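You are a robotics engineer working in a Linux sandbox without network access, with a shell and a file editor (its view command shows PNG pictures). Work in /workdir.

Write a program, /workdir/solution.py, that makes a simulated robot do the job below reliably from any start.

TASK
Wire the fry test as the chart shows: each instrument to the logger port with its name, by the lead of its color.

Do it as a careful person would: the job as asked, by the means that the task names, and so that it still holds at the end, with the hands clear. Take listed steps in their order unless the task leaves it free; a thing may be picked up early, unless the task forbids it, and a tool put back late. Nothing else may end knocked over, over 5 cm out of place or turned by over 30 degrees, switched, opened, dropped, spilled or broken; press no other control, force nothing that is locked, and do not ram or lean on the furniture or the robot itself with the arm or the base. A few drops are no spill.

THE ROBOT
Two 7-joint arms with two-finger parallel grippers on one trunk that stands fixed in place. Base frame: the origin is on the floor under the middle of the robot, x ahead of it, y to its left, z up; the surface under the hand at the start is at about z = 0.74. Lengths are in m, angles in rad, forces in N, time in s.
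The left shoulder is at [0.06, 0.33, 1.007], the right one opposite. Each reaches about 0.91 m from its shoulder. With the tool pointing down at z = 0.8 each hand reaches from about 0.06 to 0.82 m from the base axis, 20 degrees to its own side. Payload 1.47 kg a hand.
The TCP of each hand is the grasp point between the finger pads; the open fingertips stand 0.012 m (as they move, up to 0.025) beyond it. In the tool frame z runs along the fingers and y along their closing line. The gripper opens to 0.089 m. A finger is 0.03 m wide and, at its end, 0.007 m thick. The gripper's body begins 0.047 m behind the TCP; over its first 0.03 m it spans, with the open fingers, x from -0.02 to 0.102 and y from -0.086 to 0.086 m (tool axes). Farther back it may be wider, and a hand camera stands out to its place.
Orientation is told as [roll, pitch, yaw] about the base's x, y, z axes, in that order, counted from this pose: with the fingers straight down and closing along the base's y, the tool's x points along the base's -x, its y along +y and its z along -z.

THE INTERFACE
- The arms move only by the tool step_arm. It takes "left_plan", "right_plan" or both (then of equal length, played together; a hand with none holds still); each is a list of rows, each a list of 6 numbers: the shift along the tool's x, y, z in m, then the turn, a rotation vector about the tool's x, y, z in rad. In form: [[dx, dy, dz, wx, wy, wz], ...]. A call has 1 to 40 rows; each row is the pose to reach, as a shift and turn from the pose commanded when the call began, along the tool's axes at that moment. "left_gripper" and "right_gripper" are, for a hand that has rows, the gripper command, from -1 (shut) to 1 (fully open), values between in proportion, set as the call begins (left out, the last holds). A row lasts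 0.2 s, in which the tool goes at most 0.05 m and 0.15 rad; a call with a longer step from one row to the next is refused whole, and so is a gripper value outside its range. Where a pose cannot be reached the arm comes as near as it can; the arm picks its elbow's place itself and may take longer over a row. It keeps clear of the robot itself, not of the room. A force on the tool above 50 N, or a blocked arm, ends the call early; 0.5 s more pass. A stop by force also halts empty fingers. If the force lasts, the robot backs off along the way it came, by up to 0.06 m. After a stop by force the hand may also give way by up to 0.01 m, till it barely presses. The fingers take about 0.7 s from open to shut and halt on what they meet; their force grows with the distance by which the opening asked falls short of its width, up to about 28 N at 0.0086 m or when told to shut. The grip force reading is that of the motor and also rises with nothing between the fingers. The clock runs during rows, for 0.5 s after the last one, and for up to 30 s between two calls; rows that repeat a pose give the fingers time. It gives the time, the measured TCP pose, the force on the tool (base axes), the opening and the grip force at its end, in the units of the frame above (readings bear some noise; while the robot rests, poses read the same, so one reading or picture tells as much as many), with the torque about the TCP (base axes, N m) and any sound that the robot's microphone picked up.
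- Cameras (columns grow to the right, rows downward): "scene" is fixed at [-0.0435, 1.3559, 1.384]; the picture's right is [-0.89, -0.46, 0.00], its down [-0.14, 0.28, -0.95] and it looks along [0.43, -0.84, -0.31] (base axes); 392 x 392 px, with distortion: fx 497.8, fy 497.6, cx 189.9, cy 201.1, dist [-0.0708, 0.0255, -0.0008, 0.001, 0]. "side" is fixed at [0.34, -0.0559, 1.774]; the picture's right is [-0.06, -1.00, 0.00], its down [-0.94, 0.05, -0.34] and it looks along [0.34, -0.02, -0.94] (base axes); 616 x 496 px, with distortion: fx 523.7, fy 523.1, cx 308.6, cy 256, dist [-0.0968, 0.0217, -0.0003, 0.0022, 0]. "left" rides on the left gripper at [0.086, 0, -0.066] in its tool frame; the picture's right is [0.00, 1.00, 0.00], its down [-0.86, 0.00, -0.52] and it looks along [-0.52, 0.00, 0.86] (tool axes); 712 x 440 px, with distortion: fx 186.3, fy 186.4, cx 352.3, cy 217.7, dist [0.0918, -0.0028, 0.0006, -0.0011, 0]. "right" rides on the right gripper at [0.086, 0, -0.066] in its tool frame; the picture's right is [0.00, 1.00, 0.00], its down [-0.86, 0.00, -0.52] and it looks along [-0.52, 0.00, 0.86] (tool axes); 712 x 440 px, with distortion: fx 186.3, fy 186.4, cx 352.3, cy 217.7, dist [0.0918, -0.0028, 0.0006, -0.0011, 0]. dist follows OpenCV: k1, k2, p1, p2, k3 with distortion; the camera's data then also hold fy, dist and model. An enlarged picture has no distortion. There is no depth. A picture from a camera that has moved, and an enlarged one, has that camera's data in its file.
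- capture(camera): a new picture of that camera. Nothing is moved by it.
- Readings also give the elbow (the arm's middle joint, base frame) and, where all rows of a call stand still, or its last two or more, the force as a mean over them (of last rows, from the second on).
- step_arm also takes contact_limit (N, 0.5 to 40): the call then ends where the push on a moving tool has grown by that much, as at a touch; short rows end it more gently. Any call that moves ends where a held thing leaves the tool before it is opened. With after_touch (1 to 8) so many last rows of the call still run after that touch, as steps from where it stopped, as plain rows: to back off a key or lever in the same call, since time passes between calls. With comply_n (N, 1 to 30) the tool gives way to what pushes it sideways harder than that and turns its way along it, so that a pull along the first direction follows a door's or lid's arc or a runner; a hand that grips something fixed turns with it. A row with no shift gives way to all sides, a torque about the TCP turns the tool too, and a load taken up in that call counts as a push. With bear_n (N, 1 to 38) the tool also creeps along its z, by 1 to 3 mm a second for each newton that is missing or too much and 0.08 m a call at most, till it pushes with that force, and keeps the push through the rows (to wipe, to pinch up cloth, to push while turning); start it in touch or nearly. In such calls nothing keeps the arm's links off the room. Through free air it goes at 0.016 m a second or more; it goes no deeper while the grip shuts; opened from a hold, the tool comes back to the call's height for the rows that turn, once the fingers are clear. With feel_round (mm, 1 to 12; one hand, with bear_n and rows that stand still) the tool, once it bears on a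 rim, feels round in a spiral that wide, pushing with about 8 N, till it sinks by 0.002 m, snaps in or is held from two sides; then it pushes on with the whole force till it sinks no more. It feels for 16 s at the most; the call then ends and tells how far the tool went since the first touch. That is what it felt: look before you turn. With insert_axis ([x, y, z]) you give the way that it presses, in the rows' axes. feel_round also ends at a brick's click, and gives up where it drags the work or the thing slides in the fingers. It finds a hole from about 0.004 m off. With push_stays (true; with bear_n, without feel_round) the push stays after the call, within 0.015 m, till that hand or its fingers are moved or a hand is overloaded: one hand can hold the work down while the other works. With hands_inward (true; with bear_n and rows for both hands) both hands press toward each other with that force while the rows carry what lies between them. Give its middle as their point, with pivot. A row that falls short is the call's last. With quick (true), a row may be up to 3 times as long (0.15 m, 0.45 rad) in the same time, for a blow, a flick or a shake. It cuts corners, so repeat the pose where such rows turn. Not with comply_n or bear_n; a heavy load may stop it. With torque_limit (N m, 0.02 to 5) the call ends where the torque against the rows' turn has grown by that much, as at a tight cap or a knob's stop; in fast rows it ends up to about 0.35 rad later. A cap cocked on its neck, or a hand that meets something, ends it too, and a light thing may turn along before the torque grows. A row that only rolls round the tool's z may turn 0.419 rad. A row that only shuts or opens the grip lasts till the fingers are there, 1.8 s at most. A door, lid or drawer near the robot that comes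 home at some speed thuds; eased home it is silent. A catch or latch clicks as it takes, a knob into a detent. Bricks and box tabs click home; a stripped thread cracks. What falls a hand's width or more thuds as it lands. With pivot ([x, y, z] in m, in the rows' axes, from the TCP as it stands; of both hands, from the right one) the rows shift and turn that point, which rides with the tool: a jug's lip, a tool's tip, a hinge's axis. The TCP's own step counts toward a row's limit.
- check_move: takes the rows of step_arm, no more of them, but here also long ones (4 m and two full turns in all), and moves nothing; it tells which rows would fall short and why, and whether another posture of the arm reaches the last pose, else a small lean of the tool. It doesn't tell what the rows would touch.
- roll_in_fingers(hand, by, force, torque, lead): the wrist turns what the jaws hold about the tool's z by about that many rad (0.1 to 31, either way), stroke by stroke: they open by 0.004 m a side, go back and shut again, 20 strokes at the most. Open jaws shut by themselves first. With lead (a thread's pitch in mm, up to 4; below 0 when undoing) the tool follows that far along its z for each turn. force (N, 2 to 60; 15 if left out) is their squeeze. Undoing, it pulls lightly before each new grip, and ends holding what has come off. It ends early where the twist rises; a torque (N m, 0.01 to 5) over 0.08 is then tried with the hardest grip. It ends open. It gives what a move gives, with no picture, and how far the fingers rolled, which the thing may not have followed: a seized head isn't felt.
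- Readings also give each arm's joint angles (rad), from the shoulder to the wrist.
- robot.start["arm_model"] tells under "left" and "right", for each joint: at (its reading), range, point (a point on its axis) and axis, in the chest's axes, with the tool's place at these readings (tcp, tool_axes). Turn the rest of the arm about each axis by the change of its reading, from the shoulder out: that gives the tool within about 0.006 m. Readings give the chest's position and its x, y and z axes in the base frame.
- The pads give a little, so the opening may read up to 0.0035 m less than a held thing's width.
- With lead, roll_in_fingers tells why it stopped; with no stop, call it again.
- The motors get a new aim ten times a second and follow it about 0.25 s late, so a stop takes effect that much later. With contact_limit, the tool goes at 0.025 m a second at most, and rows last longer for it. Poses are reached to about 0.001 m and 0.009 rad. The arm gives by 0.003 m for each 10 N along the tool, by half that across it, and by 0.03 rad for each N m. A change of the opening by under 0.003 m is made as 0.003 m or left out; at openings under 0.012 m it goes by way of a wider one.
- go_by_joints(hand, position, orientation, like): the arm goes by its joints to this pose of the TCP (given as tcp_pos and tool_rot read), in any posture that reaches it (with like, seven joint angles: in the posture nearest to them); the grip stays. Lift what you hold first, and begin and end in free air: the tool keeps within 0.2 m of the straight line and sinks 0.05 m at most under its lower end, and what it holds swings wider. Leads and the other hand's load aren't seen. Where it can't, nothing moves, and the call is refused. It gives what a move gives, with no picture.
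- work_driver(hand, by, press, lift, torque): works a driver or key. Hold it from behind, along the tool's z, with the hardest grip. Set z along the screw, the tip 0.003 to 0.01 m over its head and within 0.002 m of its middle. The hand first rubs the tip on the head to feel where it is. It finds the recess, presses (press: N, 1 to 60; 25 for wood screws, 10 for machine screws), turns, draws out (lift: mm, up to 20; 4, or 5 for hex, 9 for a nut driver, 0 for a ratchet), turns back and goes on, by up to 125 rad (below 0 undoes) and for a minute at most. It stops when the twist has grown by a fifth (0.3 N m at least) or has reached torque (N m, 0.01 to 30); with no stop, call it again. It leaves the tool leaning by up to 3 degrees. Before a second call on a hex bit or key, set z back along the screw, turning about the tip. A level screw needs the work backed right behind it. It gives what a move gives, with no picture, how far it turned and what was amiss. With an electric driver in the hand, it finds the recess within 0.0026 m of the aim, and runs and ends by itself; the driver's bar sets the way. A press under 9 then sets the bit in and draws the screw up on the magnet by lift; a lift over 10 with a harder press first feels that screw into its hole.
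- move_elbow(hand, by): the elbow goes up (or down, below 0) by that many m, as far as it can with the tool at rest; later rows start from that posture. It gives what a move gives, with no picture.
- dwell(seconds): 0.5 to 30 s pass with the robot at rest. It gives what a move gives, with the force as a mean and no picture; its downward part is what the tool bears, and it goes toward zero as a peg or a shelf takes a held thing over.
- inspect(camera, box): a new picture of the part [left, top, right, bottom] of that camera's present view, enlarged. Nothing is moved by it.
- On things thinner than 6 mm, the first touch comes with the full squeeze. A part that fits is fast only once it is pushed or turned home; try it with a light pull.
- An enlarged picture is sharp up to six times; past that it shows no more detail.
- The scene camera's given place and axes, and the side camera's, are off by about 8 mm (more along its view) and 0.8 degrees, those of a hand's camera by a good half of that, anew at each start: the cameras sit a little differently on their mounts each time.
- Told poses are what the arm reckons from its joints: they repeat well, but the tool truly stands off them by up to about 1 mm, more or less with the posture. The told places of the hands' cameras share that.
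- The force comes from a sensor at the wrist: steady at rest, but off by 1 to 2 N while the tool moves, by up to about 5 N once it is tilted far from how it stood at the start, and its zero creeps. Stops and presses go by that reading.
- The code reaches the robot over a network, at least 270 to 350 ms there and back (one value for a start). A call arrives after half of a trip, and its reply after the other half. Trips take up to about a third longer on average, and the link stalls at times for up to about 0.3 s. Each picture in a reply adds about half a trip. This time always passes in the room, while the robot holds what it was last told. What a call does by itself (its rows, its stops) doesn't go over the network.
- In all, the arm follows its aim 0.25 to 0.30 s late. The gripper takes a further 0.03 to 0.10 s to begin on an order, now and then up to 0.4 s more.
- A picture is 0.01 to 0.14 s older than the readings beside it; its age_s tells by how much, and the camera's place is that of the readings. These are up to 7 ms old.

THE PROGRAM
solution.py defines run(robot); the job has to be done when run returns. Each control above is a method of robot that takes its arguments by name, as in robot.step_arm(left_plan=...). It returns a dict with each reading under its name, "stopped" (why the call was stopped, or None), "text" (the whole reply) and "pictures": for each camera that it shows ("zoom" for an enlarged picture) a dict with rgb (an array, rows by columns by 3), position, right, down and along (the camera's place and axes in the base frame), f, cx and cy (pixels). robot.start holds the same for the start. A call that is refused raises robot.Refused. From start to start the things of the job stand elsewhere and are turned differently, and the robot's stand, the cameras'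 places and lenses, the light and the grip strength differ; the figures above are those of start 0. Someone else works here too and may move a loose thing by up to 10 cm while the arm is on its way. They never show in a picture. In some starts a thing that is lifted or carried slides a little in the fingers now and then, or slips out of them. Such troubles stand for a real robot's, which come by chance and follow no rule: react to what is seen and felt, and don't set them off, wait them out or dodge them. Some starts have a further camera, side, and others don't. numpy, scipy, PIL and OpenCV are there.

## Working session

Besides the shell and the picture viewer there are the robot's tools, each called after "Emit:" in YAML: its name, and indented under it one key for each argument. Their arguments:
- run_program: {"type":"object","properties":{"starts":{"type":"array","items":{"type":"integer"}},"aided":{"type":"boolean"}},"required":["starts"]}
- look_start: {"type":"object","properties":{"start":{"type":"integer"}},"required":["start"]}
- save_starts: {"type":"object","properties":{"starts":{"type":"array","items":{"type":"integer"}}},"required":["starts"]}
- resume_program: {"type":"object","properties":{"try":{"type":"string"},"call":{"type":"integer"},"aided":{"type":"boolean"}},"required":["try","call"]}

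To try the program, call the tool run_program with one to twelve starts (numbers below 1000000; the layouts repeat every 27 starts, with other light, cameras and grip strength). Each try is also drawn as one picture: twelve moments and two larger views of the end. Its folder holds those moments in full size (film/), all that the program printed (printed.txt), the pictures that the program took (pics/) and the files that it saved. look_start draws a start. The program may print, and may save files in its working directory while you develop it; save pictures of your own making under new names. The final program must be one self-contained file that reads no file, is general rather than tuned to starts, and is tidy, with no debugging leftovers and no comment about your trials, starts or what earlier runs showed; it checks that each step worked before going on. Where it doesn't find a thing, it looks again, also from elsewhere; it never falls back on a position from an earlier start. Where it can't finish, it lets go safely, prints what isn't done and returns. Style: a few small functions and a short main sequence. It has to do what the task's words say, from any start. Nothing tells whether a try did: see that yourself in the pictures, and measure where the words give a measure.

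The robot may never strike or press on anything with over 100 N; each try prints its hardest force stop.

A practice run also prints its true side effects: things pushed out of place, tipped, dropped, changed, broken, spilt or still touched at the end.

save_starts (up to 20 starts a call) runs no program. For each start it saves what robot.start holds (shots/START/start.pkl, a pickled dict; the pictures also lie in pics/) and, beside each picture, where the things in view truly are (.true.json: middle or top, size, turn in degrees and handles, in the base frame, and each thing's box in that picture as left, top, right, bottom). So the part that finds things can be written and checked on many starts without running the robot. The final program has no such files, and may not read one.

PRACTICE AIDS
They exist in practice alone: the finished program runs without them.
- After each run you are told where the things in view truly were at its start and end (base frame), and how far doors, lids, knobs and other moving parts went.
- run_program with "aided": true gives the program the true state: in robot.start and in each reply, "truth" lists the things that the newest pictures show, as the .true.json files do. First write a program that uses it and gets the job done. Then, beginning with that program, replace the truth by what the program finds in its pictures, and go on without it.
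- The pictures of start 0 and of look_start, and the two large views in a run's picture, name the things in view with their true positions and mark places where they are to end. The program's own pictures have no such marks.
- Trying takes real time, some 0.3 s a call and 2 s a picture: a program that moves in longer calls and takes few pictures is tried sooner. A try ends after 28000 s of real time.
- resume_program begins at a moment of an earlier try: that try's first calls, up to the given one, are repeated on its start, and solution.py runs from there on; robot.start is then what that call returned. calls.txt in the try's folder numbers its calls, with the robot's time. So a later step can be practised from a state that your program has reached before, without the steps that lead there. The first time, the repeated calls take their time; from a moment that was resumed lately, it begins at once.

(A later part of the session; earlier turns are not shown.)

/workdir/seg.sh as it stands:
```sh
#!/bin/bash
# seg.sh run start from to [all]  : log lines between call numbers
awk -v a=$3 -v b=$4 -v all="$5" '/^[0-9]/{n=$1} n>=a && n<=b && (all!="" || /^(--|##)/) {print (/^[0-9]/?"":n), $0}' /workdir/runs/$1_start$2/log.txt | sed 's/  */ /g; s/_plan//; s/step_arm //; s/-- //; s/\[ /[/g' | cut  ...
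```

```bash
cd /workdir && cat src/h_* src/i_* src/j_* src/z_*
```

```text
# ------------------------------------------------------------------ plugging in

# Aims beside a hole's middle (outward, up), in the order in which they are tried. A pushing hand sags inward and down.
AIMS = ((0.0004, 0.0005), (0.0015, 0.0017), (-0.0008, 0.0017), (0.0004, -0.0009))
RIM_FORCE, PUSH_FORCE = 14, 42      # the most to push with before and after the pin has entered
SIDE_GIVE = np.array([0, 1 / 5000, 1 / 3500])       # m for each N across the push
TURN_GIVE = 0.08                                    # rad for each N m about the hole


def push_home(arm, held, socket):
    """Push the plug in by small steps, giving way to what would wedge it; tells whether it clicked."""
    pin, hole = SHAPES[socket.colour].pin, socket.pose.at([0.004, 0, 0])
    clicks, rest_force, rest_torque = arm.clicks, arm.force, arm.torque
    force, moment, out = np.zeros(3), np.zeros(3), np.inf
    for step in [0.007] + [0.0025] * 20:
        clicked, was_out = arm.clicks > clicks, out
        give = Rotation.from_rotvec(np.clip(moment * TURN_GIVE, -0.02, 0.02)).as_matrix()
        moved = arm.move(Pose(hole + AHEAD * step + force * SIDE_GIVE, give) @ arm.aim.shifted(-hole), pace=0.001, hold=2)
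        force = arm.force - rest_force
        moment = arm.torque - rest_torque + np.cross(arm.pose.pos - hole, force)
        out = socket.pose.pos[0] - (arm.pose @ held).pos[0]
        log("push", (((arm.pose @ held).pos - socket.pose.pos + AHEAD * pin) * 1e3).round(1), force, moment.round(2), arm.clicks > clicks and not clicked)
        on_rim = out > pin - 0.003 and was_out - out < 0.0005
        at_panel = arm.pose.at(FINGERTIPS)[:, 0].max() > socket.pose.pos[0]
        if clicked or at_panel or not moved or -force[0] > (RIM_FORCE if on_rim else PUSH_FORCE):
            break
    arm.move(arm.pose, pace=0.003)
    return arm.clicks > clicks


def plug_in(arm, held, socket, bench):
    """Line the held plug up with the socket by sight, and push it home."""
    waiting = socket.pose.shifted(AHEAD * -STANDOFF)
    passed = [other for other in bench.sockets if other.filled
              and (other.pose.pos[1] - arm.pose.pos[1]) * (other.pose.pos[1] - waiting.pos[1]) < 0.002]
    carry(arm, waiting @ held.inverse(), SOCKET_HEIGHT + (0.046 if passed else 0.025), bench)
    for outward, up in AIMS:
        if not arm.move(waiting @ held.inverse(), pace=0.01, hold=2, contact_limit=20):
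            raise Setback("the hand can't get in front of the socket")
        view, held = look_in_hand(arm, socket.colour, held)
        hole = sight_hole(view, socket)
        log("hole", (hole.pos - socket.pose.pos) * 1e3)
        home = hole.shifted([0, outward * arm.side, up]) @ held.inverse()
        if home.at(FINGERTIPS)[:, 0].max() > hole.pos[0]:
            raise Setback("the plug has slid back between the fingers")
        before = home.shifted(AHEAD * -(SHAPES[socket.colour].pin + 0.003))
        if not (arm.move(before, pace=0.005, contact_limit=10) and arm.settle_at(before)):
            raise Setback("something is in front of the socket")
        if push_home(arm, held, socket):
            return
        at_panel = arm.pose.at(FINGERTIPS)[:, 0].max() > hole.pos[0] - 0.001
        arm.move(arm.aim.shifted(AHEAD * -0.02), pace=0.003)
        if at_panel:
            raise Setback("the fingers reach the instrument before the plug is home")
    raise Setback("the plug doesn't go in")


# ------------------------------------------------------------------ what to do next

LEG = 0.10                  # from a plug's face, its cord runs straight back for about so far


@dataclass(eq=False)
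class Job:
    plug: Plug
    socket: Socket
    far_end: Pose           # of the lead's other plug
    place: Pose = None      # where the plug is to be laid, if it is not yet to be plugged in


def ramp(value, none, full):
    return np.clip((value - none) / (full - none), 0, 1)


def open_jobs(table, bench):
    """Each loose plug with the socket on its own side of the lead."""
    jobs = []
    for colour in COLOURS:
        sockets = [socket for socket in bench.sockets if socket.colour == colour]
        empty = [socket for socket in sockets if not socket.filled]
        plugs = sorted(table.plugs(colour, len(empty)), key=lambda plug: plug.middle[1])
        if 0 < len(plugs) < len(empty) and plugs[0].middle[1] > table.places[table.masks[colour]][:, 1].mean():
            empty.reverse()
        for plug, socket in zip(plugs, empty):
            far = [end for end in plugs + sockets + [socket] if end is not plug and end is not socket] or [socket]
            jobs.append(Job(plug, socket, far[0].pose))
    return jobs


def covering(job, goal, middle):
    """How surely (0 to 1) the cord would lie in the way of a grip at that place, with the job's plug at the goal.

    A lead that is stretched on the way may cut its corner.
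    """
    stretch = np.linalg.norm(goal.pos - job.far_end.pos) - np.linalg.norm(job.plug.pose.pos - job.far_end.pos)
    bends = goal.at(np.outer([LEG, LEG * (1 - 0.5 * ramp(stretch, 0, 0.1))], -AHEAD))
    way = np.r_[np.linspace(goal.pos, bends[0], 20), np.linspace(bends, job.far_end.at([-LEG, 0, 0]), 50).reshape(-1, 3)]
    return ramp(np.linalg.norm((way - middle)[:, :2], axis=1).min(), 0.034, 0.024)


def crowding(pose, others, width):
    """How much (0 to 1) of other leads lies where the fingers would take a plug at that pose."""
    along, across, _ = abs(pose.inverse().at(others) + AHEAD * BODY_LENGTH / 2).T
    return ramp(np.sum((along < 0.016) * ramp(across - width / 2, 0.016, 0.004)), 0, 25)


def handling_cost(job, table, bench):
    """What speaks against moving this plug now: other leads at it or on its cord, and earlier failures."""
    distance, over = table.crossing(job.plug)
    loose = not any(socket.filled for socket in bench.sockets if socket.colour == over)
    travel = min(np.linalg.norm((job.place or job.socket.pose).pos - job.plug.pose.pos), 0.08)
    return (4 * crowding(job.plug.pose, table.others(job.plug.colour), SHAPES[job.plug.colour].width)
            + (80 if loose else 20) * travel * ramp(distance, 0.22, 0.08) + 3 * job.socket.setbacks)


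def turn_cost(job, bench):
    """The crowded ports in the middle of the row come first, beginning with the plugs that cross the fewest others."""
    centre = np.median([socket.pose.pos[1] for socket in bench.sockets])
    way_out = {socket: abs(socket.pose.pos[1] - centre) for socket in bench.sockets if socket.colour == job.plug.colour}
    inner = min(way_out, key=way_out.get)
    if job.socket is inner:
        return 60 * min(abs(inner.pose.pos[1] - job.plug.middle[1]), 0.12)
    return 10 * way_out[job.socket] + (10 if inner.filled else 25)


def best_place(job, jobs, table, bench, making_way_for=None):
    """The cost of laying the job's plug elsewhere, straight and out of the others' way, and that job."""
    plug, others = job.plug, table.others(job.plug.colour)
    rivals = [other for other in jobs if other.plug.colour != plug.colour]

    def cost(place):
        middle = place.at([-BODY_LENGTH / 2, 0, 0])
        passed = np.linspace(plug.middle, middle, 8)[2:]
        return (25 * np.linalg.norm(middle - plug.middle) + 6 * crowding(place, others, SHAPES[plug.colour].width + 0.01)
                + 4 * np.any(np.linalg.norm((others[:, None] - passed)[..., :2], axis=2) < 0.006)
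                + sum((12 if other is making_way_for else 1) * covering(other, other.socket.pose, middle)
                      + 4 * covering(job, place, other.plug.middle) for other in rivals)
                + sum(6 * ramp(abs(socket.pose.pos[1] - middle[1]), 0.036, 0.024) for socket in bench.sockets if socket.filled))

    height = bench.top + SHAPES[plug.colour].height / 2
    places = [Pose(np.array([bench.front - back, plug.middle[1] + aside, height]), np.eye(3))
              for back in (0.04, 0.06, 0.08, 0.10) for aside in np.arange(-0.072, 0.075, 0.006)]
    place = min(places, key=cost)
    job = replace(job, place=place)
    return 2 + 4 * job.socket.shifts + handling_cost(job, table, bench) + cost(place), job


def ranked_steps(jobs, table, bench):
    """The possible next steps, best first: to plug a plug in, or first to move one that its cord would cover."""
    centre = np.median([socket.pose.pos[1] for socket in bench.sockets])
    steps = []
    for job in jobs:
        cost = handling_cost(job, table, bench) + turn_cost(job, bench)
        covered = {other: covering(job, job.socket.pose, other.plug.middle)
                   for other in jobs if other.plug.colour != job.plug.colour}
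        steps.append((cost + 12 * sum(covered.values()), job))
        moves = [best_place(other, jobs, table, bench, job) for other, share in covered.items() if share > 0]
        if moves:
            steps.append((cost + sum(price for price, _ in moves), min(moves, key=lambda move: move[0])[1]))
    steps.sort(key=lambda step: step[0])
    log("steps", [(round(float(c), 1), j.plug.colour[0], round(float(j.socket.pose.pos[1] - centre), 2), "park" if j.place else "") for c, j in steps[:5]])
    return [job for _, job in steps]


def choose_grip(arms, job, bench):
    """An arm and a twist with which the job can be done, or None."""
    goal = job.place or job.socket.pose
    arms = arms if goal.pos[1] + 0.3 * job.plug.middle[1] > 0 else arms[::-1]
    toward_straight = -np.sign(job.plug.pose.yaw)
    twists = [0, 0.12 * toward_straight, 0.24 * toward_straight] + ([0.6 * toward_straight, np.pi] if job.place else [])
    for twist, arm in product(twists, arms):
        grip = grip_pose(job.plug, bench, twist)
        end = goal @ squared(grip.inverse() @ job.plug.pose).inverse()
        above = grip.nudged([-0.04, 0, -0.08, 0, 0, 0])
        if not bench.touches(np.r_[grip.at(HAND_OUTLINE), end.shifted(AHEAD * -0.005).at(HAND_OUTLINE)]) and arm.reaches(above, grip, end):
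            return arm, twist
    return None


# ------------------------------------------------------------------ the job

ROUNDS = 22
SURVEY_SHIFTS = ((0, 0, 0), (0.06, -0.07, -0.02), (0.05, 0.12, -0.02), (-0.05, 0.05, 0))


def do(job, arm, twist, bench):
    """Take the job's plug, and plug it in or lay it down in its new place; tells whether that worked."""
    colour, setbacks = job.plug.colour, job.socket.setbacks
    try:
        held = pick(arm, job.plug, bench, twist)
        try:
            if job.place:
                job.socket.shifts += 1
                carry(arm, job.place @ held.inverse(), GRIP_HEIGHT + 0.018, bench)
            elif abs(job.plug.pose.pos[2] - job.socket.pose.pos[2]) < 0.005:
                job.socket.filled = push_home(arm, held, job.socket)
            else:
                plug_in(arm, held, job.socket, bench)
                job.socket.filled = True
        finally:
            if not job.socket.filled and arm.gap > 0.003:
                lay_down(arm, bench)
    except Setback as setback:
        job.socket.setbacks += 1
        print(f"{colour} lead: {setback}")
    let_go(arm, grip_gap(colour, twist), bench)
    return job.socket.setbacks == setbacks


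def check_sockets(arms, sockets, bench):
    """Look closely at these sockets and note which are filled; gives jobs for plugs that are in, but not home."""
    jobs = []
    for socket in sockets:
        arm, other = arms if socket.pose.pos[1] > 0 else arms[::-1]
        other.move(other.aside)
        target = socket.pose.at([-BODY_LENGTH / 2, 0, 0])
        arm.move(tool_pose(target + [-0.03, 0, 0.12]), gap=WIDE_OPEN, hold=1)
        plug = plug_in_socket(arm.look_at(target, 4), socket)
        socket.filled = plug is not None and plug.pose.pos[0] > socket.pose.pos[0] - 0.0025
        if plug and not socket.filled:
            jobs.append(Job(plug, socket, socket.pose))
    return jobs


def next_step(arms, bench, shift):
    """Look the table over and choose a job, with the arm and the twist for it."""
    for arm in arms:
        arm.go_to_lookout()
    table = TableMap(survey(arms, shift), bench)
    jobs = open_jobs(table, bench)
    log("loose", [(j.plug.colour[0], *j.plug.middle[:2].round(3).tolist(), round(np.degrees(j.plug.pose.yaw))) for j in jobs])
    for job in ranked_steps(jobs, table, bench):
        grip = choose_grip(arms, job, bench)
        if not grip and not job.place:
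            _, job = best_place(job, jobs, table, bench)
            grip = choose_grip(arms, job, bench)
        if grip:
            return job, *grip
    return None


def wire(arms, bench):
    """Work till a close look at every socket shows its plug home, or the rounds are used up."""
    failures = 0
    for _ in range(ROUNDS):
        step = None
        if not all(socket.filled for socket in bench.sockets):
            step = next_step(arms, bench, SURVEY_SHIFTS[failures % len(SURVEY_SHIFTS)])
        if not step:
            halfway = check_sockets(arms, bench.sockets, bench)
            if all(socket.filled for socket in bench.sockets):
                return
            step = next(((job, *grip) for job in halfway if (grip := choose_grip(arms, job, bench))), None)
        if step:
            job, arm, twist = step
            log("DO", job.plug.colour, job.plug.middle, "park" if job.place else "plug", (job.place or job.socket.pose).pos, twist, arm.name)
            other = arms[arm is arms[0]]
            other.move(other.aside)
        failures = 0 if step and do(job, arm, twist, bench) else failures + 1


def run(robot):
    arms = [Arm(robot, "left", 1), Arm(robot, "right", -1)]
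    bench = find_bench(arms)
    pickle.dump(("cal", {}, ([s.colour for s in bench.sockets], np.array([s.pose.pos for s in bench.sockets]), [a.mount_error for a in arms], [a.balance for a in arms])), _rec)
    if bench:
        wire(arms, bench)
    for arm in arms:
        arm.move(arm.lookout, gap=WIDE_OPEN)
    for colour in COLOURS:
        seated = sum(socket.filled for socket in bench.sockets if socket.colour == colour) if bench else 0
        if seated < 2:
            print(f"Not done: {2 - seated} of the {colour} lead's two plugs not plugged in.")


# ================================================================== development only
import pickle, time, traceback
np.set_printoptions(precision=4, suppress=True, linewidth=200)
_log = open("log.txt", "w"); _rec = open("rec.pkl", "wb"); _print = print
def print(*a):
    _print("##", *a, file=_log, flush=True)
def log(*a):
    _print("--", *a, file=_log, flush=True)
class Recorder:
    def __init__(s, robot):
        s.robot, s.start, s.Refused, s.n, s.truth = robot, robot.start, robot.Refused, 0, None
        pickle.dump(("start", {}, dict(robot.start)), _rec)
    def __getattr__(s, name):
        def call(**kw):
            s.n += 1
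            try:
                r = getattr(s.robot, name)(**kw)
            except s.Refused as e:
                _print(s.n, name, "REFUSED", e, file=_log, flush=True); pickle.dump((name, kw, str(e)), _rec); raise
            if r.get("truth"): s.truth = r["truth"]
            pickle.dump((name, kw, dict(r)), _rec); _rec.flush()
            h = kw.get("hand") or kw.get("camera") or ("left" if "left_plan" in kw else "right")
            opts = {k: (len(v) if k.endswith("plan") else np.round(v, 2).tolist() if k != "hand" and k != "camera" else v) for k, v in kw.items() if k not in ("like", "box")}
            extra = {k: v for k, v in r.items() if not k.startswith(("time", "left_", "right_", "chest", "text", "pictures", "truth")) and v is not None and "allow" not in k}
            rd = [r.get(f"{h}_{k}") for k in ("tcp_pos", "tool_rot", "contact_force", "finger_gap")] if name not in ("inspect", "check_move", "capture") else []
            _print(s.n, r.get("time"), name, *[f"{k}={v}" for k, v in opts.items()], *rd, extra or "", file=_log, flush=True)
            return r
        return call
_run = run
def run(robot):
    global REC
    REC = Recorder(robot)
    try:
        _run(REC)
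    except Exception:
        _print(traceback.format_exc(), file=_log, flush=True); _print(traceback.format_exc()[-600:])
def fmt(s): return np.r_[s[:3]*1e3,np.degrees(s[3:])].round(1)
```

```bash
cd /workdir && cat t_plan.py mos.py sm.py mkvis.sh; W=220 ./seg.sh 011 0 250 440
```

```text
import vis,sys,time
from vis import *
from rec import load
from mos import arms_of,surveys
np.set_printoptions(precision=3,suppress=True,linewidth=200)
o,cal=load(sys.argv[1],sys.argv[2]); arms=arms_of(cal); idx=surveys(o)
i=idx[int(sys.argv[3])]
bench=Bench([Socket(c,Pose(p,np.eye(3))) for c,p in zip(cal[0],cal[1])])
views=[View(o[i+k][2]['pictures']['zoom'],arms[o[i+k][1]['camera']]) for k in range(4)]
vis.VERBOSE=True
for s in bench.sockets:
    v=min(views,key=lambda v:np.linalg.norm(v.camera.pos-s.pose.pos)+(not v.shows(v.project(s.pose.at([-.015,0,0])))))
    vis.VERBOSE=len(sys.argv)>4
    s.filled=plug_in_socket(v,s) is not None
vis.VERBOSE=True
t=time.time(); table=TableMap(views,bench); jobs=open_jobs(table,bench); t1=time.time()
for j in jobs: print(j.plug.colour,j.plug.middle[:2],round(np.degrees(j.plug.pose.yaw)),j.socket.pose.pos[1].round(3),'cross',table.crossing(j.plug),'cost',round(handling_cost(j,table,bench),1))
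st=ranked_steps(jobs,table,bench); print(st[0].place and st[0].place.pos, t1-t, time.time()-t1)
from vis import *
from rec import load
import sys,re
class A: pass
def arms_of(cal):
    arms={}
    for i,n in enumerate(('left','right')):
        a=A(); a.mount_error=cal[2][i]; a.balance=cal[3][i]; arms[n]=a
    return arms
def surveys(o):
    i=0; out=[]
    while i<len(o)-3:
        if all(o[i+k][0]=='inspect' for k in range(4)) and o[i][1]['camera']!=o[i+3][1]['camera']: out.append(i); i+=4
        else: i+=1
    return out
def mosaic(views,res=.0015,yr=(.52,-.52),xr=(.75,.45)):
    xs=np.arange(xr[0],xr[1],-res); ys=np.arange(yr[0],yr[1],-res)
    P=np.stack([*np.meshgrid(xs,ys,indexing='ij'),np.full((len(xs),len(ys)),.746)],-1)
    out=np.zeros(P.shape,np.float32); best=np.full(P.shape[:2],9.)
    for v in views:
        px=v.project(P); h,w=v.rgb.shape[:2]
        d=np.linalg.norm(P-v.camera.pos,axis=-1)
        ok=(px[...,0]>1)&(px[...,0]<w-2)&(px[...,1]>1)&(px[...,1]<h-2)&(d<best)
        out[ok]=v.sample(px)[ok]; best[ok]=d[ok]
    return out
if __name__=='__main__':
    # mos.py run side(L/R/A) start:a-b ...
    T=[]; side=sys.argv[2]
    for spec in sys.argv[3:]:
        s,rng=spec.split(':'); a,b=map(int,(rng.split('-')*2)[:2])
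        o,cal=load(sys.argv[1],s); arms=arms_of(cal); y0=np.sort(cal[1][:,1])[5]
        does={};n=0
        for l in open(f'runs/{sys.argv[1]}_start{s}/log.txt'):
            if l[0].isdigit(): n=int(l.split()[0])
            if l.startswith('-- DO'): does[n]=l.split()[2][0]+('p' if 'park' in l else '')
        for k,i in list(enumerate(surveys(o)[2:]))[a:b+1]:
            yr=dict(L=(y0+.45,y0-.07),R=(y0+.06,y0-.46),A=(y0+.48,y0-.56))[side]
            m=np.clip(mosaic([View(o[i+j][2]['pictures']['zoom'],arms[o[i+j][1]['camera']]) for j in range(4)],yr=yr),0,255).astype(np.uint8)[:,:,::-1].copy()
            nxt=[v for n,v in does.items() if i<n<i+14]
            cv2.putText(m,f"{s}.{k} @{i} {nxt[0] if nxt else ''}",(4,m.shape[0]-6),0,.5,(0,255,255),1); m[:,-1]=0; T.append(m)
    c=2 if side=='A' else 4
    while len(T)%c: T.append(T[0]*0)
    cv2.imwrite('v/a.png',np.vstack([np.hstack(T[i:i+c]) for i in range(0,len(T),c)]))
import sys,re,glob
for d in sorted(glob.glob(f'/workdir/runs/{sys.argv[1]}_start*'),key=lambda d:int(d.split('start')[1])):
    if len(sys.argv)>2 and d.split('start')[1] not in sys.argv[2:]: continue
    out=[];seats=[];fmax=0;tries=0;n=0
    for l in open(d+'/log.txt'):
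        if l[0].isdigit(): n=int(l.split()[0])
        if l.startswith('-- DO'):
            w=l.split(); out.append([w[2][0]+('p' if 'park' in l else '')+('~' if float(w[-2]) else ''),0,0,'',n])
        elif l.startswith('-- hole'): out[-1][1]+=1
        elif l.startswith('-- push'):
            f=-float(re.findall(r'\[\s*([-\d.]+)',l)[1]); out[-1][2]=max(out[-1][2],f)
        elif l.startswith('##') and out: out[-1][3]+=f' <{out[-1][4]}: '+l[3:].strip().split('lead: ')[-1]+'>'
        elif l.startswith('-- seat'):
            v=re.findall(r'[-\d.]+',l[8:]); seats.append(f'{v[0]}' + (f'({v[-1]})' if float(v[-1])<.6 else ''))
        elif 'Traceback' in l: out.append(['CRASH',0,0,'',n])
    print(d.split('start')[1]+':',' '.join(a+(f'x{t}' if t>1 else '')+(f'{f:.0f}' if f else '')+m for a,t,f,m,_ in out),'| seats',' '.join(seats[-10:]), f'({len(seats)})')
cd /workdir; cat src/[a-j]_*.py > vis.py
cat >> vis.py <<'F'
def log(*a): VERBOSE and print(*a)
VERBOSE = False
def fmt(s): return np.r_[s[:3]*1e3,np.degrees(s[3:])].round(1)
F
250 loose [('y', 0.653, 0.212, -53), ('r', 0.658, 0.253, 28), ('g', 0.627, -0.273, -34), ('w', 0.641, -0.4, -10), ('b', 0.569, -0.44, -12)]
250 steps [(11.4, 'g', -0.14, ''), (13.5, 'r', 0.19, ''), (14.5, 'y', 0.27, ''), (15.3, 'r', 0.19, 'park'), (15.4, 'g', -0.14, 'park')]
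251 DO green [0.6271 -0.2729 0.7461] plug [0.7156 -0.1941 0.7764] 0 right
254 look [-0.3 -0.6 0.7 -4.5 -1.9 -0.9] 1.0
256 look [-0.1 -0.1 0.9 0.4 -0.2 -0. ] 1.0
259 down [-0.1 -0.2 0.2 -0.1 0. -0.1] [0. 0.1 -0.2]
263 slid [2.7 0.8 -0.8 -0.4 -1.3 -0.2] 1.0
263 in hand [0.1 0.7 0.2 -0.7 0.2 -0.3] 1.0
263 hole [0. 0.6955 0.0384]
267 push [3.3 0.5 0.4] [-1.3 0.3 -0.6] [0.06 -0. 0.03] False
268 push [5.6 0.6 0.3] [-3.1 0.9 0. ] [0.02 -0.03 0. ] False
269 push [8.2 0.8 0.3] [-4. 0.9 0.7] [0.03 -0.02 0.02] False
270 push [9.2 0.7 0.3] [-6.5 0.3 1.6] [-0.01 -0.01 -0. ] False
271 push [10.5 0.8 0.4] [-9.2 -0.3 1.4] [0.03 0.01 0. ] False
272 push [12.6 0.6 0.3] [-9.1 -0.4 1.2] [0.05 -0.02 0.01] False
273 push [14.3 0.6 0.4] [-10.1 -0.6 2. ] [0.05 -0.04 -0. ] True
274 push [14.3 0.6 0.4] [-15.7 -1.3 3.1] [0.05 -0.12 -0.06] False
286 loose [('y', 0.653, 0.212, -53), ('r', 0.658, 0.253, 28), ('w', 0.641, -0.401, -10), ('b', 0.569, -0.44, -13)]
286 steps [(12.3, 'w', -0.23, ''), (13.5, 'r', 0.19, ''), (14.7, 'y', 0.27, ''), (15.3, 'r', 0.19, 'park'), (16.7, 'w', -0.23, 'park')]
287 DO white [0.6415 -0.4008 0.7464] plug [0.7159 -0.284 0.7762] 0 right
290 look [0.3 -0.2 0.3 0.2 -0.4 0.3] 1.0
292 look [-0.1 0. 0.2 0.1 0.1 -0.1] 1.0
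294 down [-0.2 0.5 -0.2 0.1 0.1 0.2] [0.2 0.2 -0.3]
298 slid [1.1 0.6 -0.4 -0.3 -0.6 0.1] 1.0
298 in hand [0.1 0.6 -0. -0.3 -0.1 0. ] 1.0
298 hole [0. 0.2571 0.1457]
301 push [1.5 -0.4 0.8] [-6.5 -0.6 3. ] [0. 0.02 -0.02] False
302 push [2.4 -0.2 0.7] [-10.7 -0.8 5. ] [0.06 0.05 -0. ] False
303 push [2.4 -0.1 0.8] [-12.5 -0.1 3.3] [-0.03 0. -0.04] False
304 push [4.2 0.2 1.2] [-16.1 0. 4.2] [-0.04 0.03 -0.02] False
305 push [4.2 0.1 1.2] [-19.6 -0.3 4.9] [-0. 0.04 -0.01] False
306 push [8.8 0. 1.1] [-14. 0. 0.5] [-0. 0.01 0.01] True
307 push [8.8 0. 1.1] [-18.6 -0.3 2.3] [-0. -0.12 0.02] False
319 loose [('y', 0.653, 0.212, -53), ('r', 0.658, 0.253, 28), ('b', 0.569, -0.439, -13)]
319 steps [(13.2, 'b', -0.32, ''), (13.5, 'r', 0.19, ''), (14.8, 'y', 0.27, ''), (15.3, 'r', 0.19, 'park')]
320 DO blue [0.5686 -0.4392 0.7459] plug [0.7159 -0.374 0.7763] 0 right
323 look [0.4 -0.2 0. -0.4 -0.6 0.4] 1.0
325 look [-0.4 -0. 0.8 0.3 0.1 0.1] 1.0
329 down [0.5 0.5 0.5 -0.2 0.1 -0.3] [0.1 0.1 -0.3]
333 slid [0.6 0.7 0.7 -1.4 -0.8 -0.2] 1.0
333 in hand [0.1 0.7 0.9 -1.4 -0.5 -0.2] 1.0
333 hole [0. 0.3115 0.3746]
336 push [2.3 -0.1 1.4] [-4.4 0.2 1.8] [0. -0.04 -0. ] False
337 push [3.6 0.3 1.3] [-7.3 0.8 2.9] [-0.02 -0.02 -0.02] False
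338 push [4.3 0.3 1.4] [-10.2 0. 2.9] [0.05 -0.02 0.02] False
339 push [7.1 -0. 1.1] [-9. 0.6 2.7] [-0.01 -0.01 -0.01] False
340 push [9.2 0.1 1.1] [-9.6 0.8 1.7] [-0. -0.03 0. ] True
341 push [9.2 0.1 1.1] [-15.3 0. 3.9] [0.01 -0.09 0.15] False
353 loose [('y', 0.652, 0.212, -53), ('r', 0.658, 0.253, 28)]
353 steps [(13.5, 'r', 0.19, ''), (14.7, 'y', 0.27, ''), (15.3, 'r', 0.19, 'park')]
354 DO red [0.6578 0.2531 0.7462] plug [0.7152 0.1357 0.7765] 0 left
357 look [0.1 0.5 1. 3.7 -2.1 0.9] 1.0
359 look [0. -0. 0.1 0.8 -0.4 0.3] 1.0
361 down [-0.1 0.4 0.5 0.1 -0.1 -0.3] [-0.3 -0.1 -0.2]
365 slid [1. 0.4 -0.3 -0.3 -0.8 -0.1] 0.77
365 in hand [0.1 0.4 0.1 -0.2 -0.2 -0.1] 0.77
365 hole [0. -0.0563 0.039 ]
368 push [3.5 -0.1 0.1] [-1. -0.5 0.2] [0. 0. -0.] False
369 push [4.5 -0.1 0.2] [-3.5 -0.3 1.5] [-0. 0.06 -0. ] False
370 push [5.5 0.1 0.1] [-6.5 -0.2 1.6] [-0.04 0. -0.02] False
371 push [8.7 -0.2 0.2] [-5.7 -0.5 1.2] [-0.01 -0.02 -0.01] False
372 push [9.5 0. 0.4] [-8.9 0.2 2.7] [0.02 0.02 -0. ] False
373 push [10.4 0. 0.1] [-14.1 1.6 3.5] [-0.07 -0.01 -0.04] False
374 push [11. 0.1 0.1] [-16.1 1.5 3.2] [-0.02 -0.01 -0.01] False
375 push [13.3 -0.2 0.2] [-16. 0.9 3.1] [0.04 -0.04 0.02] False
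376 push [14.5 -0.1 0.4] [-16.5 1.3 2.1] [-0.04 -0.05 -0.01] True
377 push [14.6 -0.2 0.4] [-21.3 1.5 3. ] [-0.02 -0.17 -0. ] False
389 loose [('y', 0.671, 0.103, -135)]
389 steps [(14.7, 'y', 0.27, '')]
392 seat blue [0.7 -0. -0.4 -0.3 0.4 -0.3] 1.0
395 seat white [-0. 0.3 0.2 -0.4 1.3 0.1] 1.0
398 seat green [0.9 0.5 -0.4 0.9 -0.3 0.3] 1.0
401 seat blue [0.6 0.6 -0.2 -0.1 -0.3 -0.1] 1.0
404 seat white [0.2 0.8 0.1 -0.4 -0.5 -0.4] 1.0
407 seat green [0.1 0.9 -0.3 -1. 0.5 -0.8] 1.0
410 seat red [0.6 -0.1 -0.6 -1. -0.3 0.5] 1.0
413 seat yellow [0.7 0. -0.7 -0.1 -0.4 0.3] 1.0
416 seat red [0.1 0.2 -0.3 0.2 -0.2 -1.1] 1.0
419 seat yellow [4.2 0.4 0.2 -0. -0.2 -0.2] 0.19
427 loose [('y', 0.666, 0.107, -130)]
427 steps [(14.4, 'y', 0.27, '')]
430 seat blue [0.7 0.1 -0.2 -0.1 0.2 -0.2] 1.0
433 seat white [0.2 0.2 0.1 -0.4 1.5 0.1] 1.0
436 seat green [0.9 0.3 -0.6 1.3 0.2 0.2] 1.0
439 seat blue [0.2 0.6 -0.2 -0.2 -0.1 -0.1] 1.0
```

```bash
cd /workdir && sh mkvis.sh && python3 mos.py 011 L 0:0-11 && cat rec.py && ls runs/011_start0 runs/011_start0/film
```

```text
import pickle,glob,cv2,numpy as np,sys
def load(run,start):
    out=[]
    with open(glob.glob(f'/workdir/runs/{run}_start{start}/rec.pkl')[0],'rb') as f:
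        while True:
            try: out.append(pickle.load(f))
            except Exception: break
    cal=[o for o in out if o[0]=='cal']
    return [o for o in out if o[0]!='cal'], (cal[0][2] if cal else None)
def sheet(ims,cols=3,w=534,name='v/a.png'):
    h=w*440//712
    T=[]
    for tag,im in ims:
        im=cv2.resize(np.ascontiguousarray(np.clip(im,0,255).astype(np.uint8)[:,:,::-1]),(w,h),interpolation=cv2.INTER_AREA); cv2.putText(im,str(tag),(4,18),0,.6,(0,255,255),2); T.append(im)
    while len(T)%cols: T.append(T[0]*0)
    cv2.imwrite('/workdir/'+name,np.vstack([np.hstack(T[i:i+cols]) for i in range(0,len(T),cols)]))
if __name__=='__main__':
    ims=[]
    for spec in sys.argv[2:]:
        s,idx=spec.split(':'); o,_=load(sys.argv[1],s)
        for part in idx.split(','):
            a,b=(part.split('-')*2)[:2]
            ims+=[(f'{s}:{i}',list(o[i][2]['pictures'].values())[0]['rgb']) for i in range(int(a),int(b)+1) if o[i][0] in('inspect','capture')]
    sheet(ims,cols=3 if len(ims)>4 else 2,w=480 if len(ims)>4 else 712)
runs/011_start0:
calls.txt
film
film.png
log.txt
pics
printed.txt
rec.pkl
solution.py

runs/011_start0/film:
00_0s.png
01_50s.png
02_89s.png
03_149s.png
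04_213s.png
05_325s.png
06_449s.png
07_666s.png
08_784s.png
09_965s.png
10_1134s.png
11_1334s.png
```

View /workdir/v/a.png

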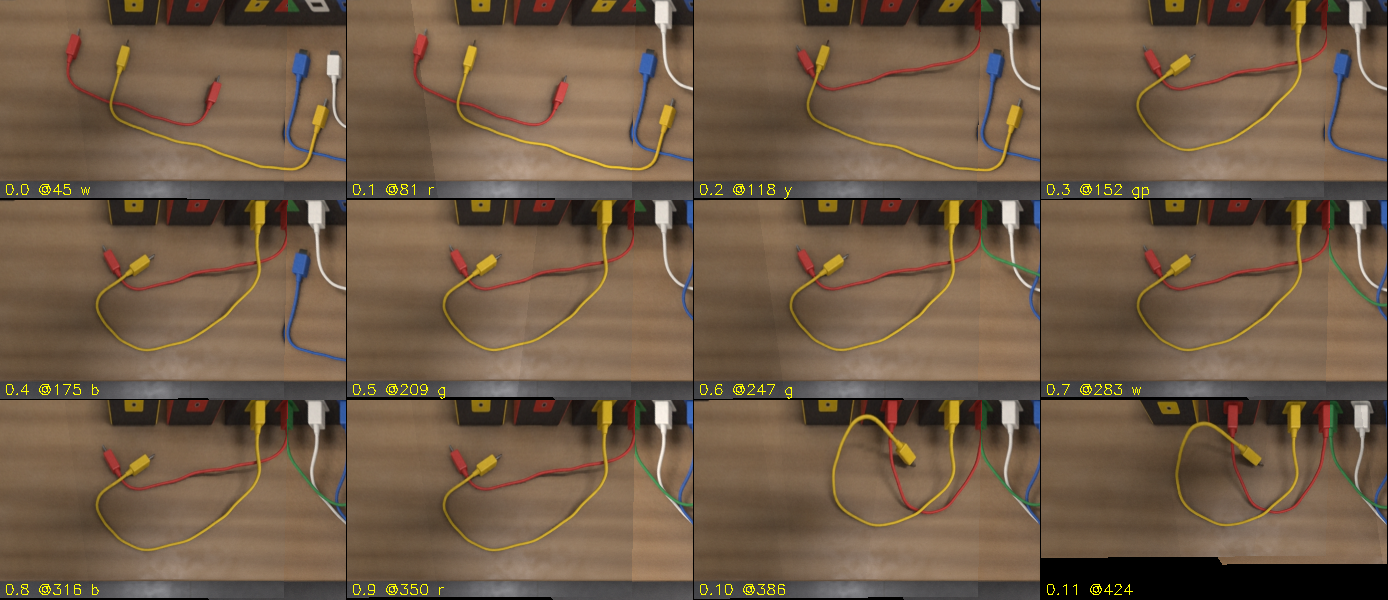

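```bash
cd /workdir && cat t_mask.py && python3 t_plan.py 011 0 11 && python3 rec.py 011 0:351,352,356,358
```

```text
import vis,sys
from vis import *
from rec import load
from mos import arms_of,surveys
COL=dict(yellow=(0,200,230),red=(40,40,220),green=(60,170,40),white=(255,255,255),blue=(220,100,30))
T=[]
for spec in sys.argv[2:]:
    s,k=spec.split(':')
    o,cal=load(sys.argv[1],s); arms=arms_of(cal); i=surveys(o)[int(k)]
    bench=Bench([Socket(c,Pose(p,np.eye(3))) for c,p in zip(cal[0],cal[1])])
    views=[View(o[i+k][2]['pictures']['zoom'],arms[o[i+k][1]['camera']]) for k in range(4)]
    t=TableMap(views,bench); im=np.zeros(t.places.shape,np.uint8)+(t.source[...,None]>=0).astype(np.uint8)*50
    for c in COLOURS: im[t.masks[c]]=COL[c]
    n=round(.002/CELL)
    im=im[::-1,::-1][50*n:200*n,100*n:600*n]; T.append(cv2.resize(im,(1400,420),interpolation=cv2.INTER_NEAREST))
cv2.imwrite('v/a.png',np.vstack(T))
yellow [0.652 0.212] -53 0.22 cross (np.float64(0.18330562948428017), 'red') cost 0.3
red [0.658 0.253] 28 0.136 cross (np.float64(0.02541410746421623), 'yellow') cost 1.6
steps [(13.5, 'r', 0.19, ''), (14.7, 'y', 0.27, ''), (15.3, 'r', 0.19, 'park')]
None 2.02042293548584 0.10897946357727051
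```

View /workdir/v/a.png

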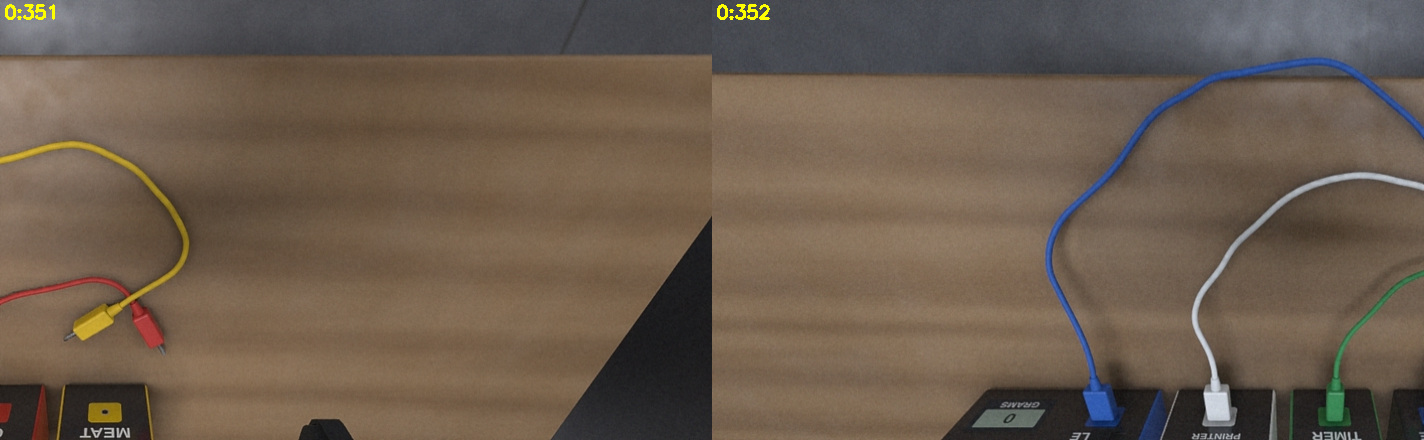

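```bash
cd /workdir && python3 sm.py 011 | cut -c1-150; grep -E "^-- (loose|steps|DO)" runs/011_start4/log.txt | sed -n 16,39p | cut -c1-190; python3 mos.py 011 L 4:2-13
```

```text
0: w22 r17 y13 gp b11 g23 g16 w20 b15 r21 <354: Not done: 1 of the yellow lead's two plugs not plugged in.> | seats 0.8 0.3 0.8 0.2 0.1 0.3 0.1 -0. -0
1: y24 bp w20 b15 g26 yp r28 r13 g26 w16 y24 b20 | seats -0.1 -0.3 0.3 -0.4 -0.4 -0. 0.2 0.1 0.2 0.6 (10)
2: r20 y14 gp w18 b19 g18 r16 y14 g20 w13 b21 | seats 0.6 0.6 1.3 0.6 0.8 0.4 0.4 0.8 0.5 1. (10)
3: y16 yp r12 wp b16 g20 gp w22 r16 g28 w15 y15 b16 | seats 0.6 0.3 0.5 0. -0.2 0.2 0.7 1.1 0.9 0.9 (10)
4: gp bp w16 wp b13 g19 g18 w17 b17 rp rp rp rp y23 r16 y20 r20 | seats 0.3 0.2 0.6 0.1 -0. 0.6 0.6 0.4 0.6 0.7 (10)
5: y18 gp wx220 b18 g28 yp r18 g20 r20 w24 y18 b15 | seats 0.3 0.3 0.6 0.1 -0.2 0.3 0.3 0.1 -0.5 -0.9 (10)
6: yp gp bp w16 b18 g15 rp y22 r19 g21 r19 w20 y24 b20 | seats 1. 0.2 0.8 0.2 -0.1 0.4 0.1 0.5 0.3 0.6 (10)
7: rp y19 r17 gp bp w16 bx233 g23 g27 r18 w20 y22 b19 | seats 0.2 0.1 0.3 -0.5 -0.5 0.4 0.2 0.5 0.2 1.2 (10)
12: gp bp w25 b17 g15 g15 w19 b27 r15 y23 r20 y31 | seats 0.1 0.1 0.4 0. -0.6 0.4 0.7 0.9 0.8 0.6 (10)
18: y22 r21 gp b22 w22 g21 g19 r31 y23 w14 b20 | seats 0.3 -0.2 0.1 -0.9 -1.7 -0.2 -0.1 -0. 0.3 0.8 (10)
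-- loose [('y', 0.624, 0.113, -16), ('y', 0.704, 0.415, -14), ('r', 0.6, 0.162, -4), ('r', 0.615, 0.383, -3), ('g', 0.618, -0.274, 11), ('g', 0.641, -0.059, -1), ('w', 0.621, -0.315, -20), (
-- steps [(8.8, 'g', 0.02, ''), (16.0, 'y', 0.11, 'park'), (19.2, 'g', 0.02, 'park'), (19.4, 'r', 0.06, 'park'), (20.0, 'r', 0.06, '')]
-- DO green [ 0.6407 -0.0587  0.7468] plug [0.7154 0.069  0.7766] 0 left
-- loose [('y', 0.624, 0.114, -15), ('y', 0.704, 0.415, -14), ('r', 0.6, 0.162, -4), ('r', 0.615, 0.383, -3), ('g', 0.616, -0.174, -36), ('w', 0.622, -0.312, -25), ('b', 0.654, -0.366, 6)]
-- steps [(11.4, 'g', -0.14, ''), (15.6, 'g', -0.14, 'park'), (16.5, 'g', -0.14, 'park'), (19.2, 'r', 0.06, 'park'), (19.6, 'y', 0.11, 'park')]
-- DO green [ 0.6163 -0.1738  0.7466] plug [ 0.7151 -0.0961  0.7769] 0 right
-- loose [('y', 0.624, 0.114, -16), ('y', 0.704, 0.415, -14), ('r', 0.601, 0.162, -4), ('r', 0.615, 0.383, -3), ('w', 0.622, -0.313, -25), ('b', 0.654, -0.366, 6)]
-- steps [(12.3, 'w', -0.23, ''), (13.2, 'b', -0.32, ''), (19.2, 'r', 0.06, 'park'), (19.6, 'y', 0.11, 'park'), (20.0, 'r', 0.06, '')]
-- DO white [ 0.6219 -0.3125  0.7464] plug [ 0.7153 -0.1861  0.7767] 0 right
-- loose [('y', 0.625, 0.114, -15), ('y', 0.704, 0.415, -14), ('r', 0.601, 0.162, -4), ('r', 0.615, 0.383, -3), ('b', 0.654, -0.366, 6)]
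-- steps [(13.2, 'b', -0.32, ''), (19.3, 'r', 0.06, 'park'), (19.6, 'y', 0.11, 'park'), (20.0, 'r', 0.06, ''), (26.4, 'y', 0.11, '')]
-- DO blue [ 0.6544 -0.3658  0.7463] plug [ 0.7155 -0.2761  0.7766] 0 right
-- loose [('y', 0.624, 0.114, -15), ('y', 0.704, 0.415, -14), ('r', 0.6, 0.162, -4), ('r', 0.615, 0.383, -3)]
-- steps [(19.3, 'r', 0.06, 'park'), (19.6, 'y', 0.11, 'park'), (20.0, 'r', 0.06, ''), (26.4, 'y', 0.11, ''), (27.7, 'y', 0.27, '')]
-- DO red [0.6003 0.1623 0.7465] park [0.6754 0.1923 0.7473] 0 left
-- loose [('y', 0.624, 0.113, -16), ('y', 0.704, 0.415, -14), ('r', 0.659, 0.192, 6), ('r', 0.615, 0.385, -13)]
-- steps [(11.6, 'r', 0.19, 'park'), (14.4, 'y', 0.11, ''), (21.2, 'r', 0.06, ''), (22.3, 'y', 0.11, 'park'), (27.7, 'y', 0.27, '')]
-- DO red [0.6151 0.3852 0.7467] park [0.6754 0.4572 0.7473] 0 left
-- loose [('y', 0.625, 0.115, -32), ('y', 0.728, 0.428, -30), ('r', 0.649, 0.22, -19), ('r', 0.66, 0.457, 1)]
-- steps [(19.8, 'r', 0.06, 'park'), (23.4, 'r', 0.06, ''), (24.4, 'y', 0.11, 'park'), (24.6, 'y', 0.11, ''), (27.7, 'y', 0.27, '')]
-- DO red [0.6493 0.2199 0.7465] park [0.6754 0.2199 0.7473] 0 left
-- loose [('y', 0.625, 0.115, -32), ('y', 0.729, 0.428, -25), ('r', 0.661, 0.219, 0), ('r', 0.66, 0.452, 14)]
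-- steps [(13.3, 'r', 0.19, 'park'), (14.3, 'y', 0.11, ''), (23.2, 'r', 0.06, ''), (24.3, 'y', 0.11, 'park'), (27.7, 'y', 0.27, '')]
-- DO red [0.6601 0.4521 0.7464] park [0.6754 0.5001 0.7473] 0 left
```

View /workdir/v/a.png

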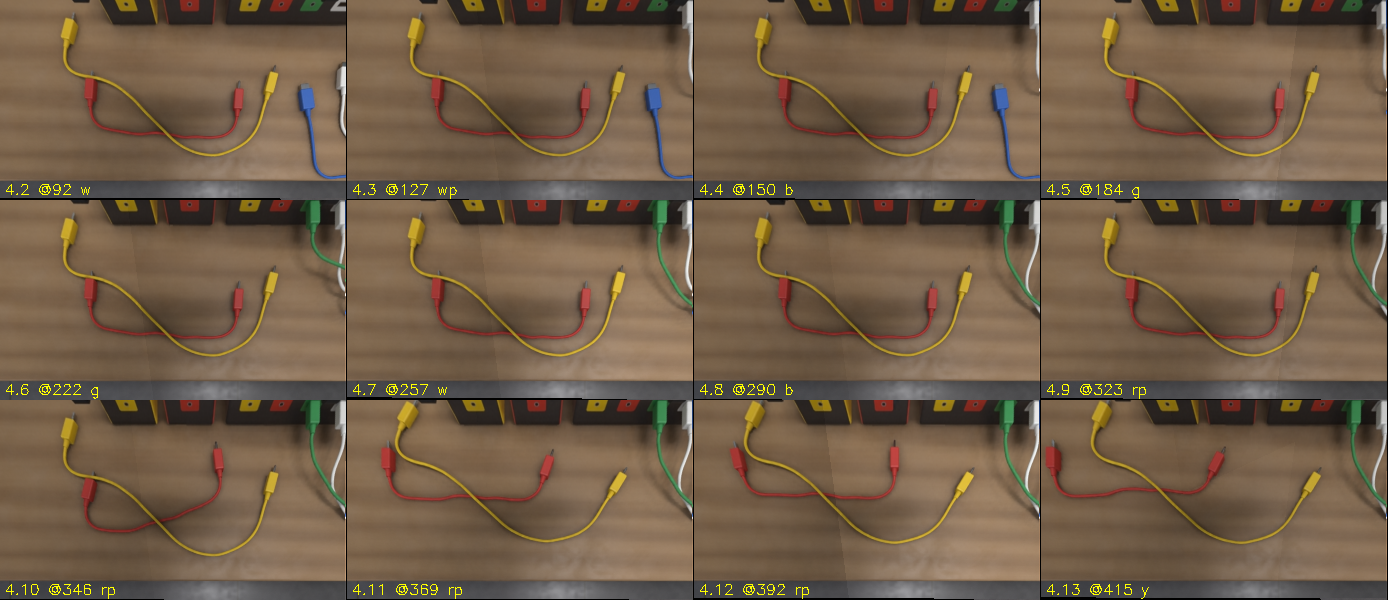

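```bash
cd /workdir && grep -E "^-- (loose|steps|DO)" runs/011_start18/log.txt | sed -n 7,18p | cut -c1-260; python3 mos.py 011 R 18:2-9
```

```text
-- loose [('y', 0.674, 0.362, -10), ('r', 0.666, 0.245, -24), ('g', 0.67, -0.307, 4), ('g', 0.651, -0.077, 5), ('w', 0.64, -0.355, 10), ('w', 0.589, -0.04, 9), ('b', 0.636, -0.43, 0), ('b', 0.664, -0.013, 2)]
-- steps [(9.6, 'g', 0.02, 'park'), (11.9, 'r', 0.19, ''), (13.0, 'b', -0.06, 'park'), (15.0, 'r', 0.19, 'park'), (17.9, 'w', -0.02, '')]
-- DO green [ 0.6515 -0.0772  0.7459] park [ 0.6752 -0.1012  0.7465] 0 right
-- loose [('y', 0.674, 0.362, -10), ('r', 0.666, 0.245, -24), ('g', 0.67, -0.31, 16), ('g', 0.66, -0.101, 0), ('w', 0.641, -0.36, 11), ('w', 0.589, -0.04, 10), ('b', 0.636, -0.43, 0), ('b', 0.664, -0.013, 3)]
-- steps [(6.9, 'b', -0.06, ''), (11.9, 'r', 0.19, ''), (13.1, 'b', -0.06, 'park'), (15.0, 'r', 0.19, 'park'), (17.9, 'w', -0.02, '')]
-- DO blue [ 0.6635 -0.0131  0.745 ] plug [ 0.7154 -0.0638  0.7757] 0 right
-- loose [('y', 0.673, 0.362, -10), ('r', 0.665, 0.245, -24), ('g', 0.67, -0.31, 16), ('g', 0.66, -0.101, 0), ('w', 0.642, -0.357, -2), ('w', 0.621, -0.055, 1), ('b', 0.636, -0.43, 3)]
-- steps [(6.8, 'w', -0.02, ''), (11.9, 'r', 0.19, ''), (15.0, 'r', 0.19, 'park'), (19.2, 'g', 0.02, ''), (22.9, 'y', 0.27, '')]
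-- DO white [ 0.6206 -0.0547  0.7466] plug [ 0.7153 -0.0219  0.7757] 0 right
-- loose [('y', 0.674, 0.362, -10), ('r', 0.666, 0.245, -24), ('g', 0.67, -0.31, 16), ('g', 0.659, -0.101, -1), ('w', 0.64, -0.353, -11), ('b', 0.635, -0.421, -48)]
-- steps [(7.2, 'g', 0.02, ''), (11.9, 'r', 0.19, ''), (13.8, 'w', -0.23, ''), (15.0, 'r', 0.19, 'park'), (18.2, 'w', -0.23, 'park')]
-- DO green [ 0.6595 -0.1005  0.7459] plug [0.7153 0.0203 0.7758] 0 right
```

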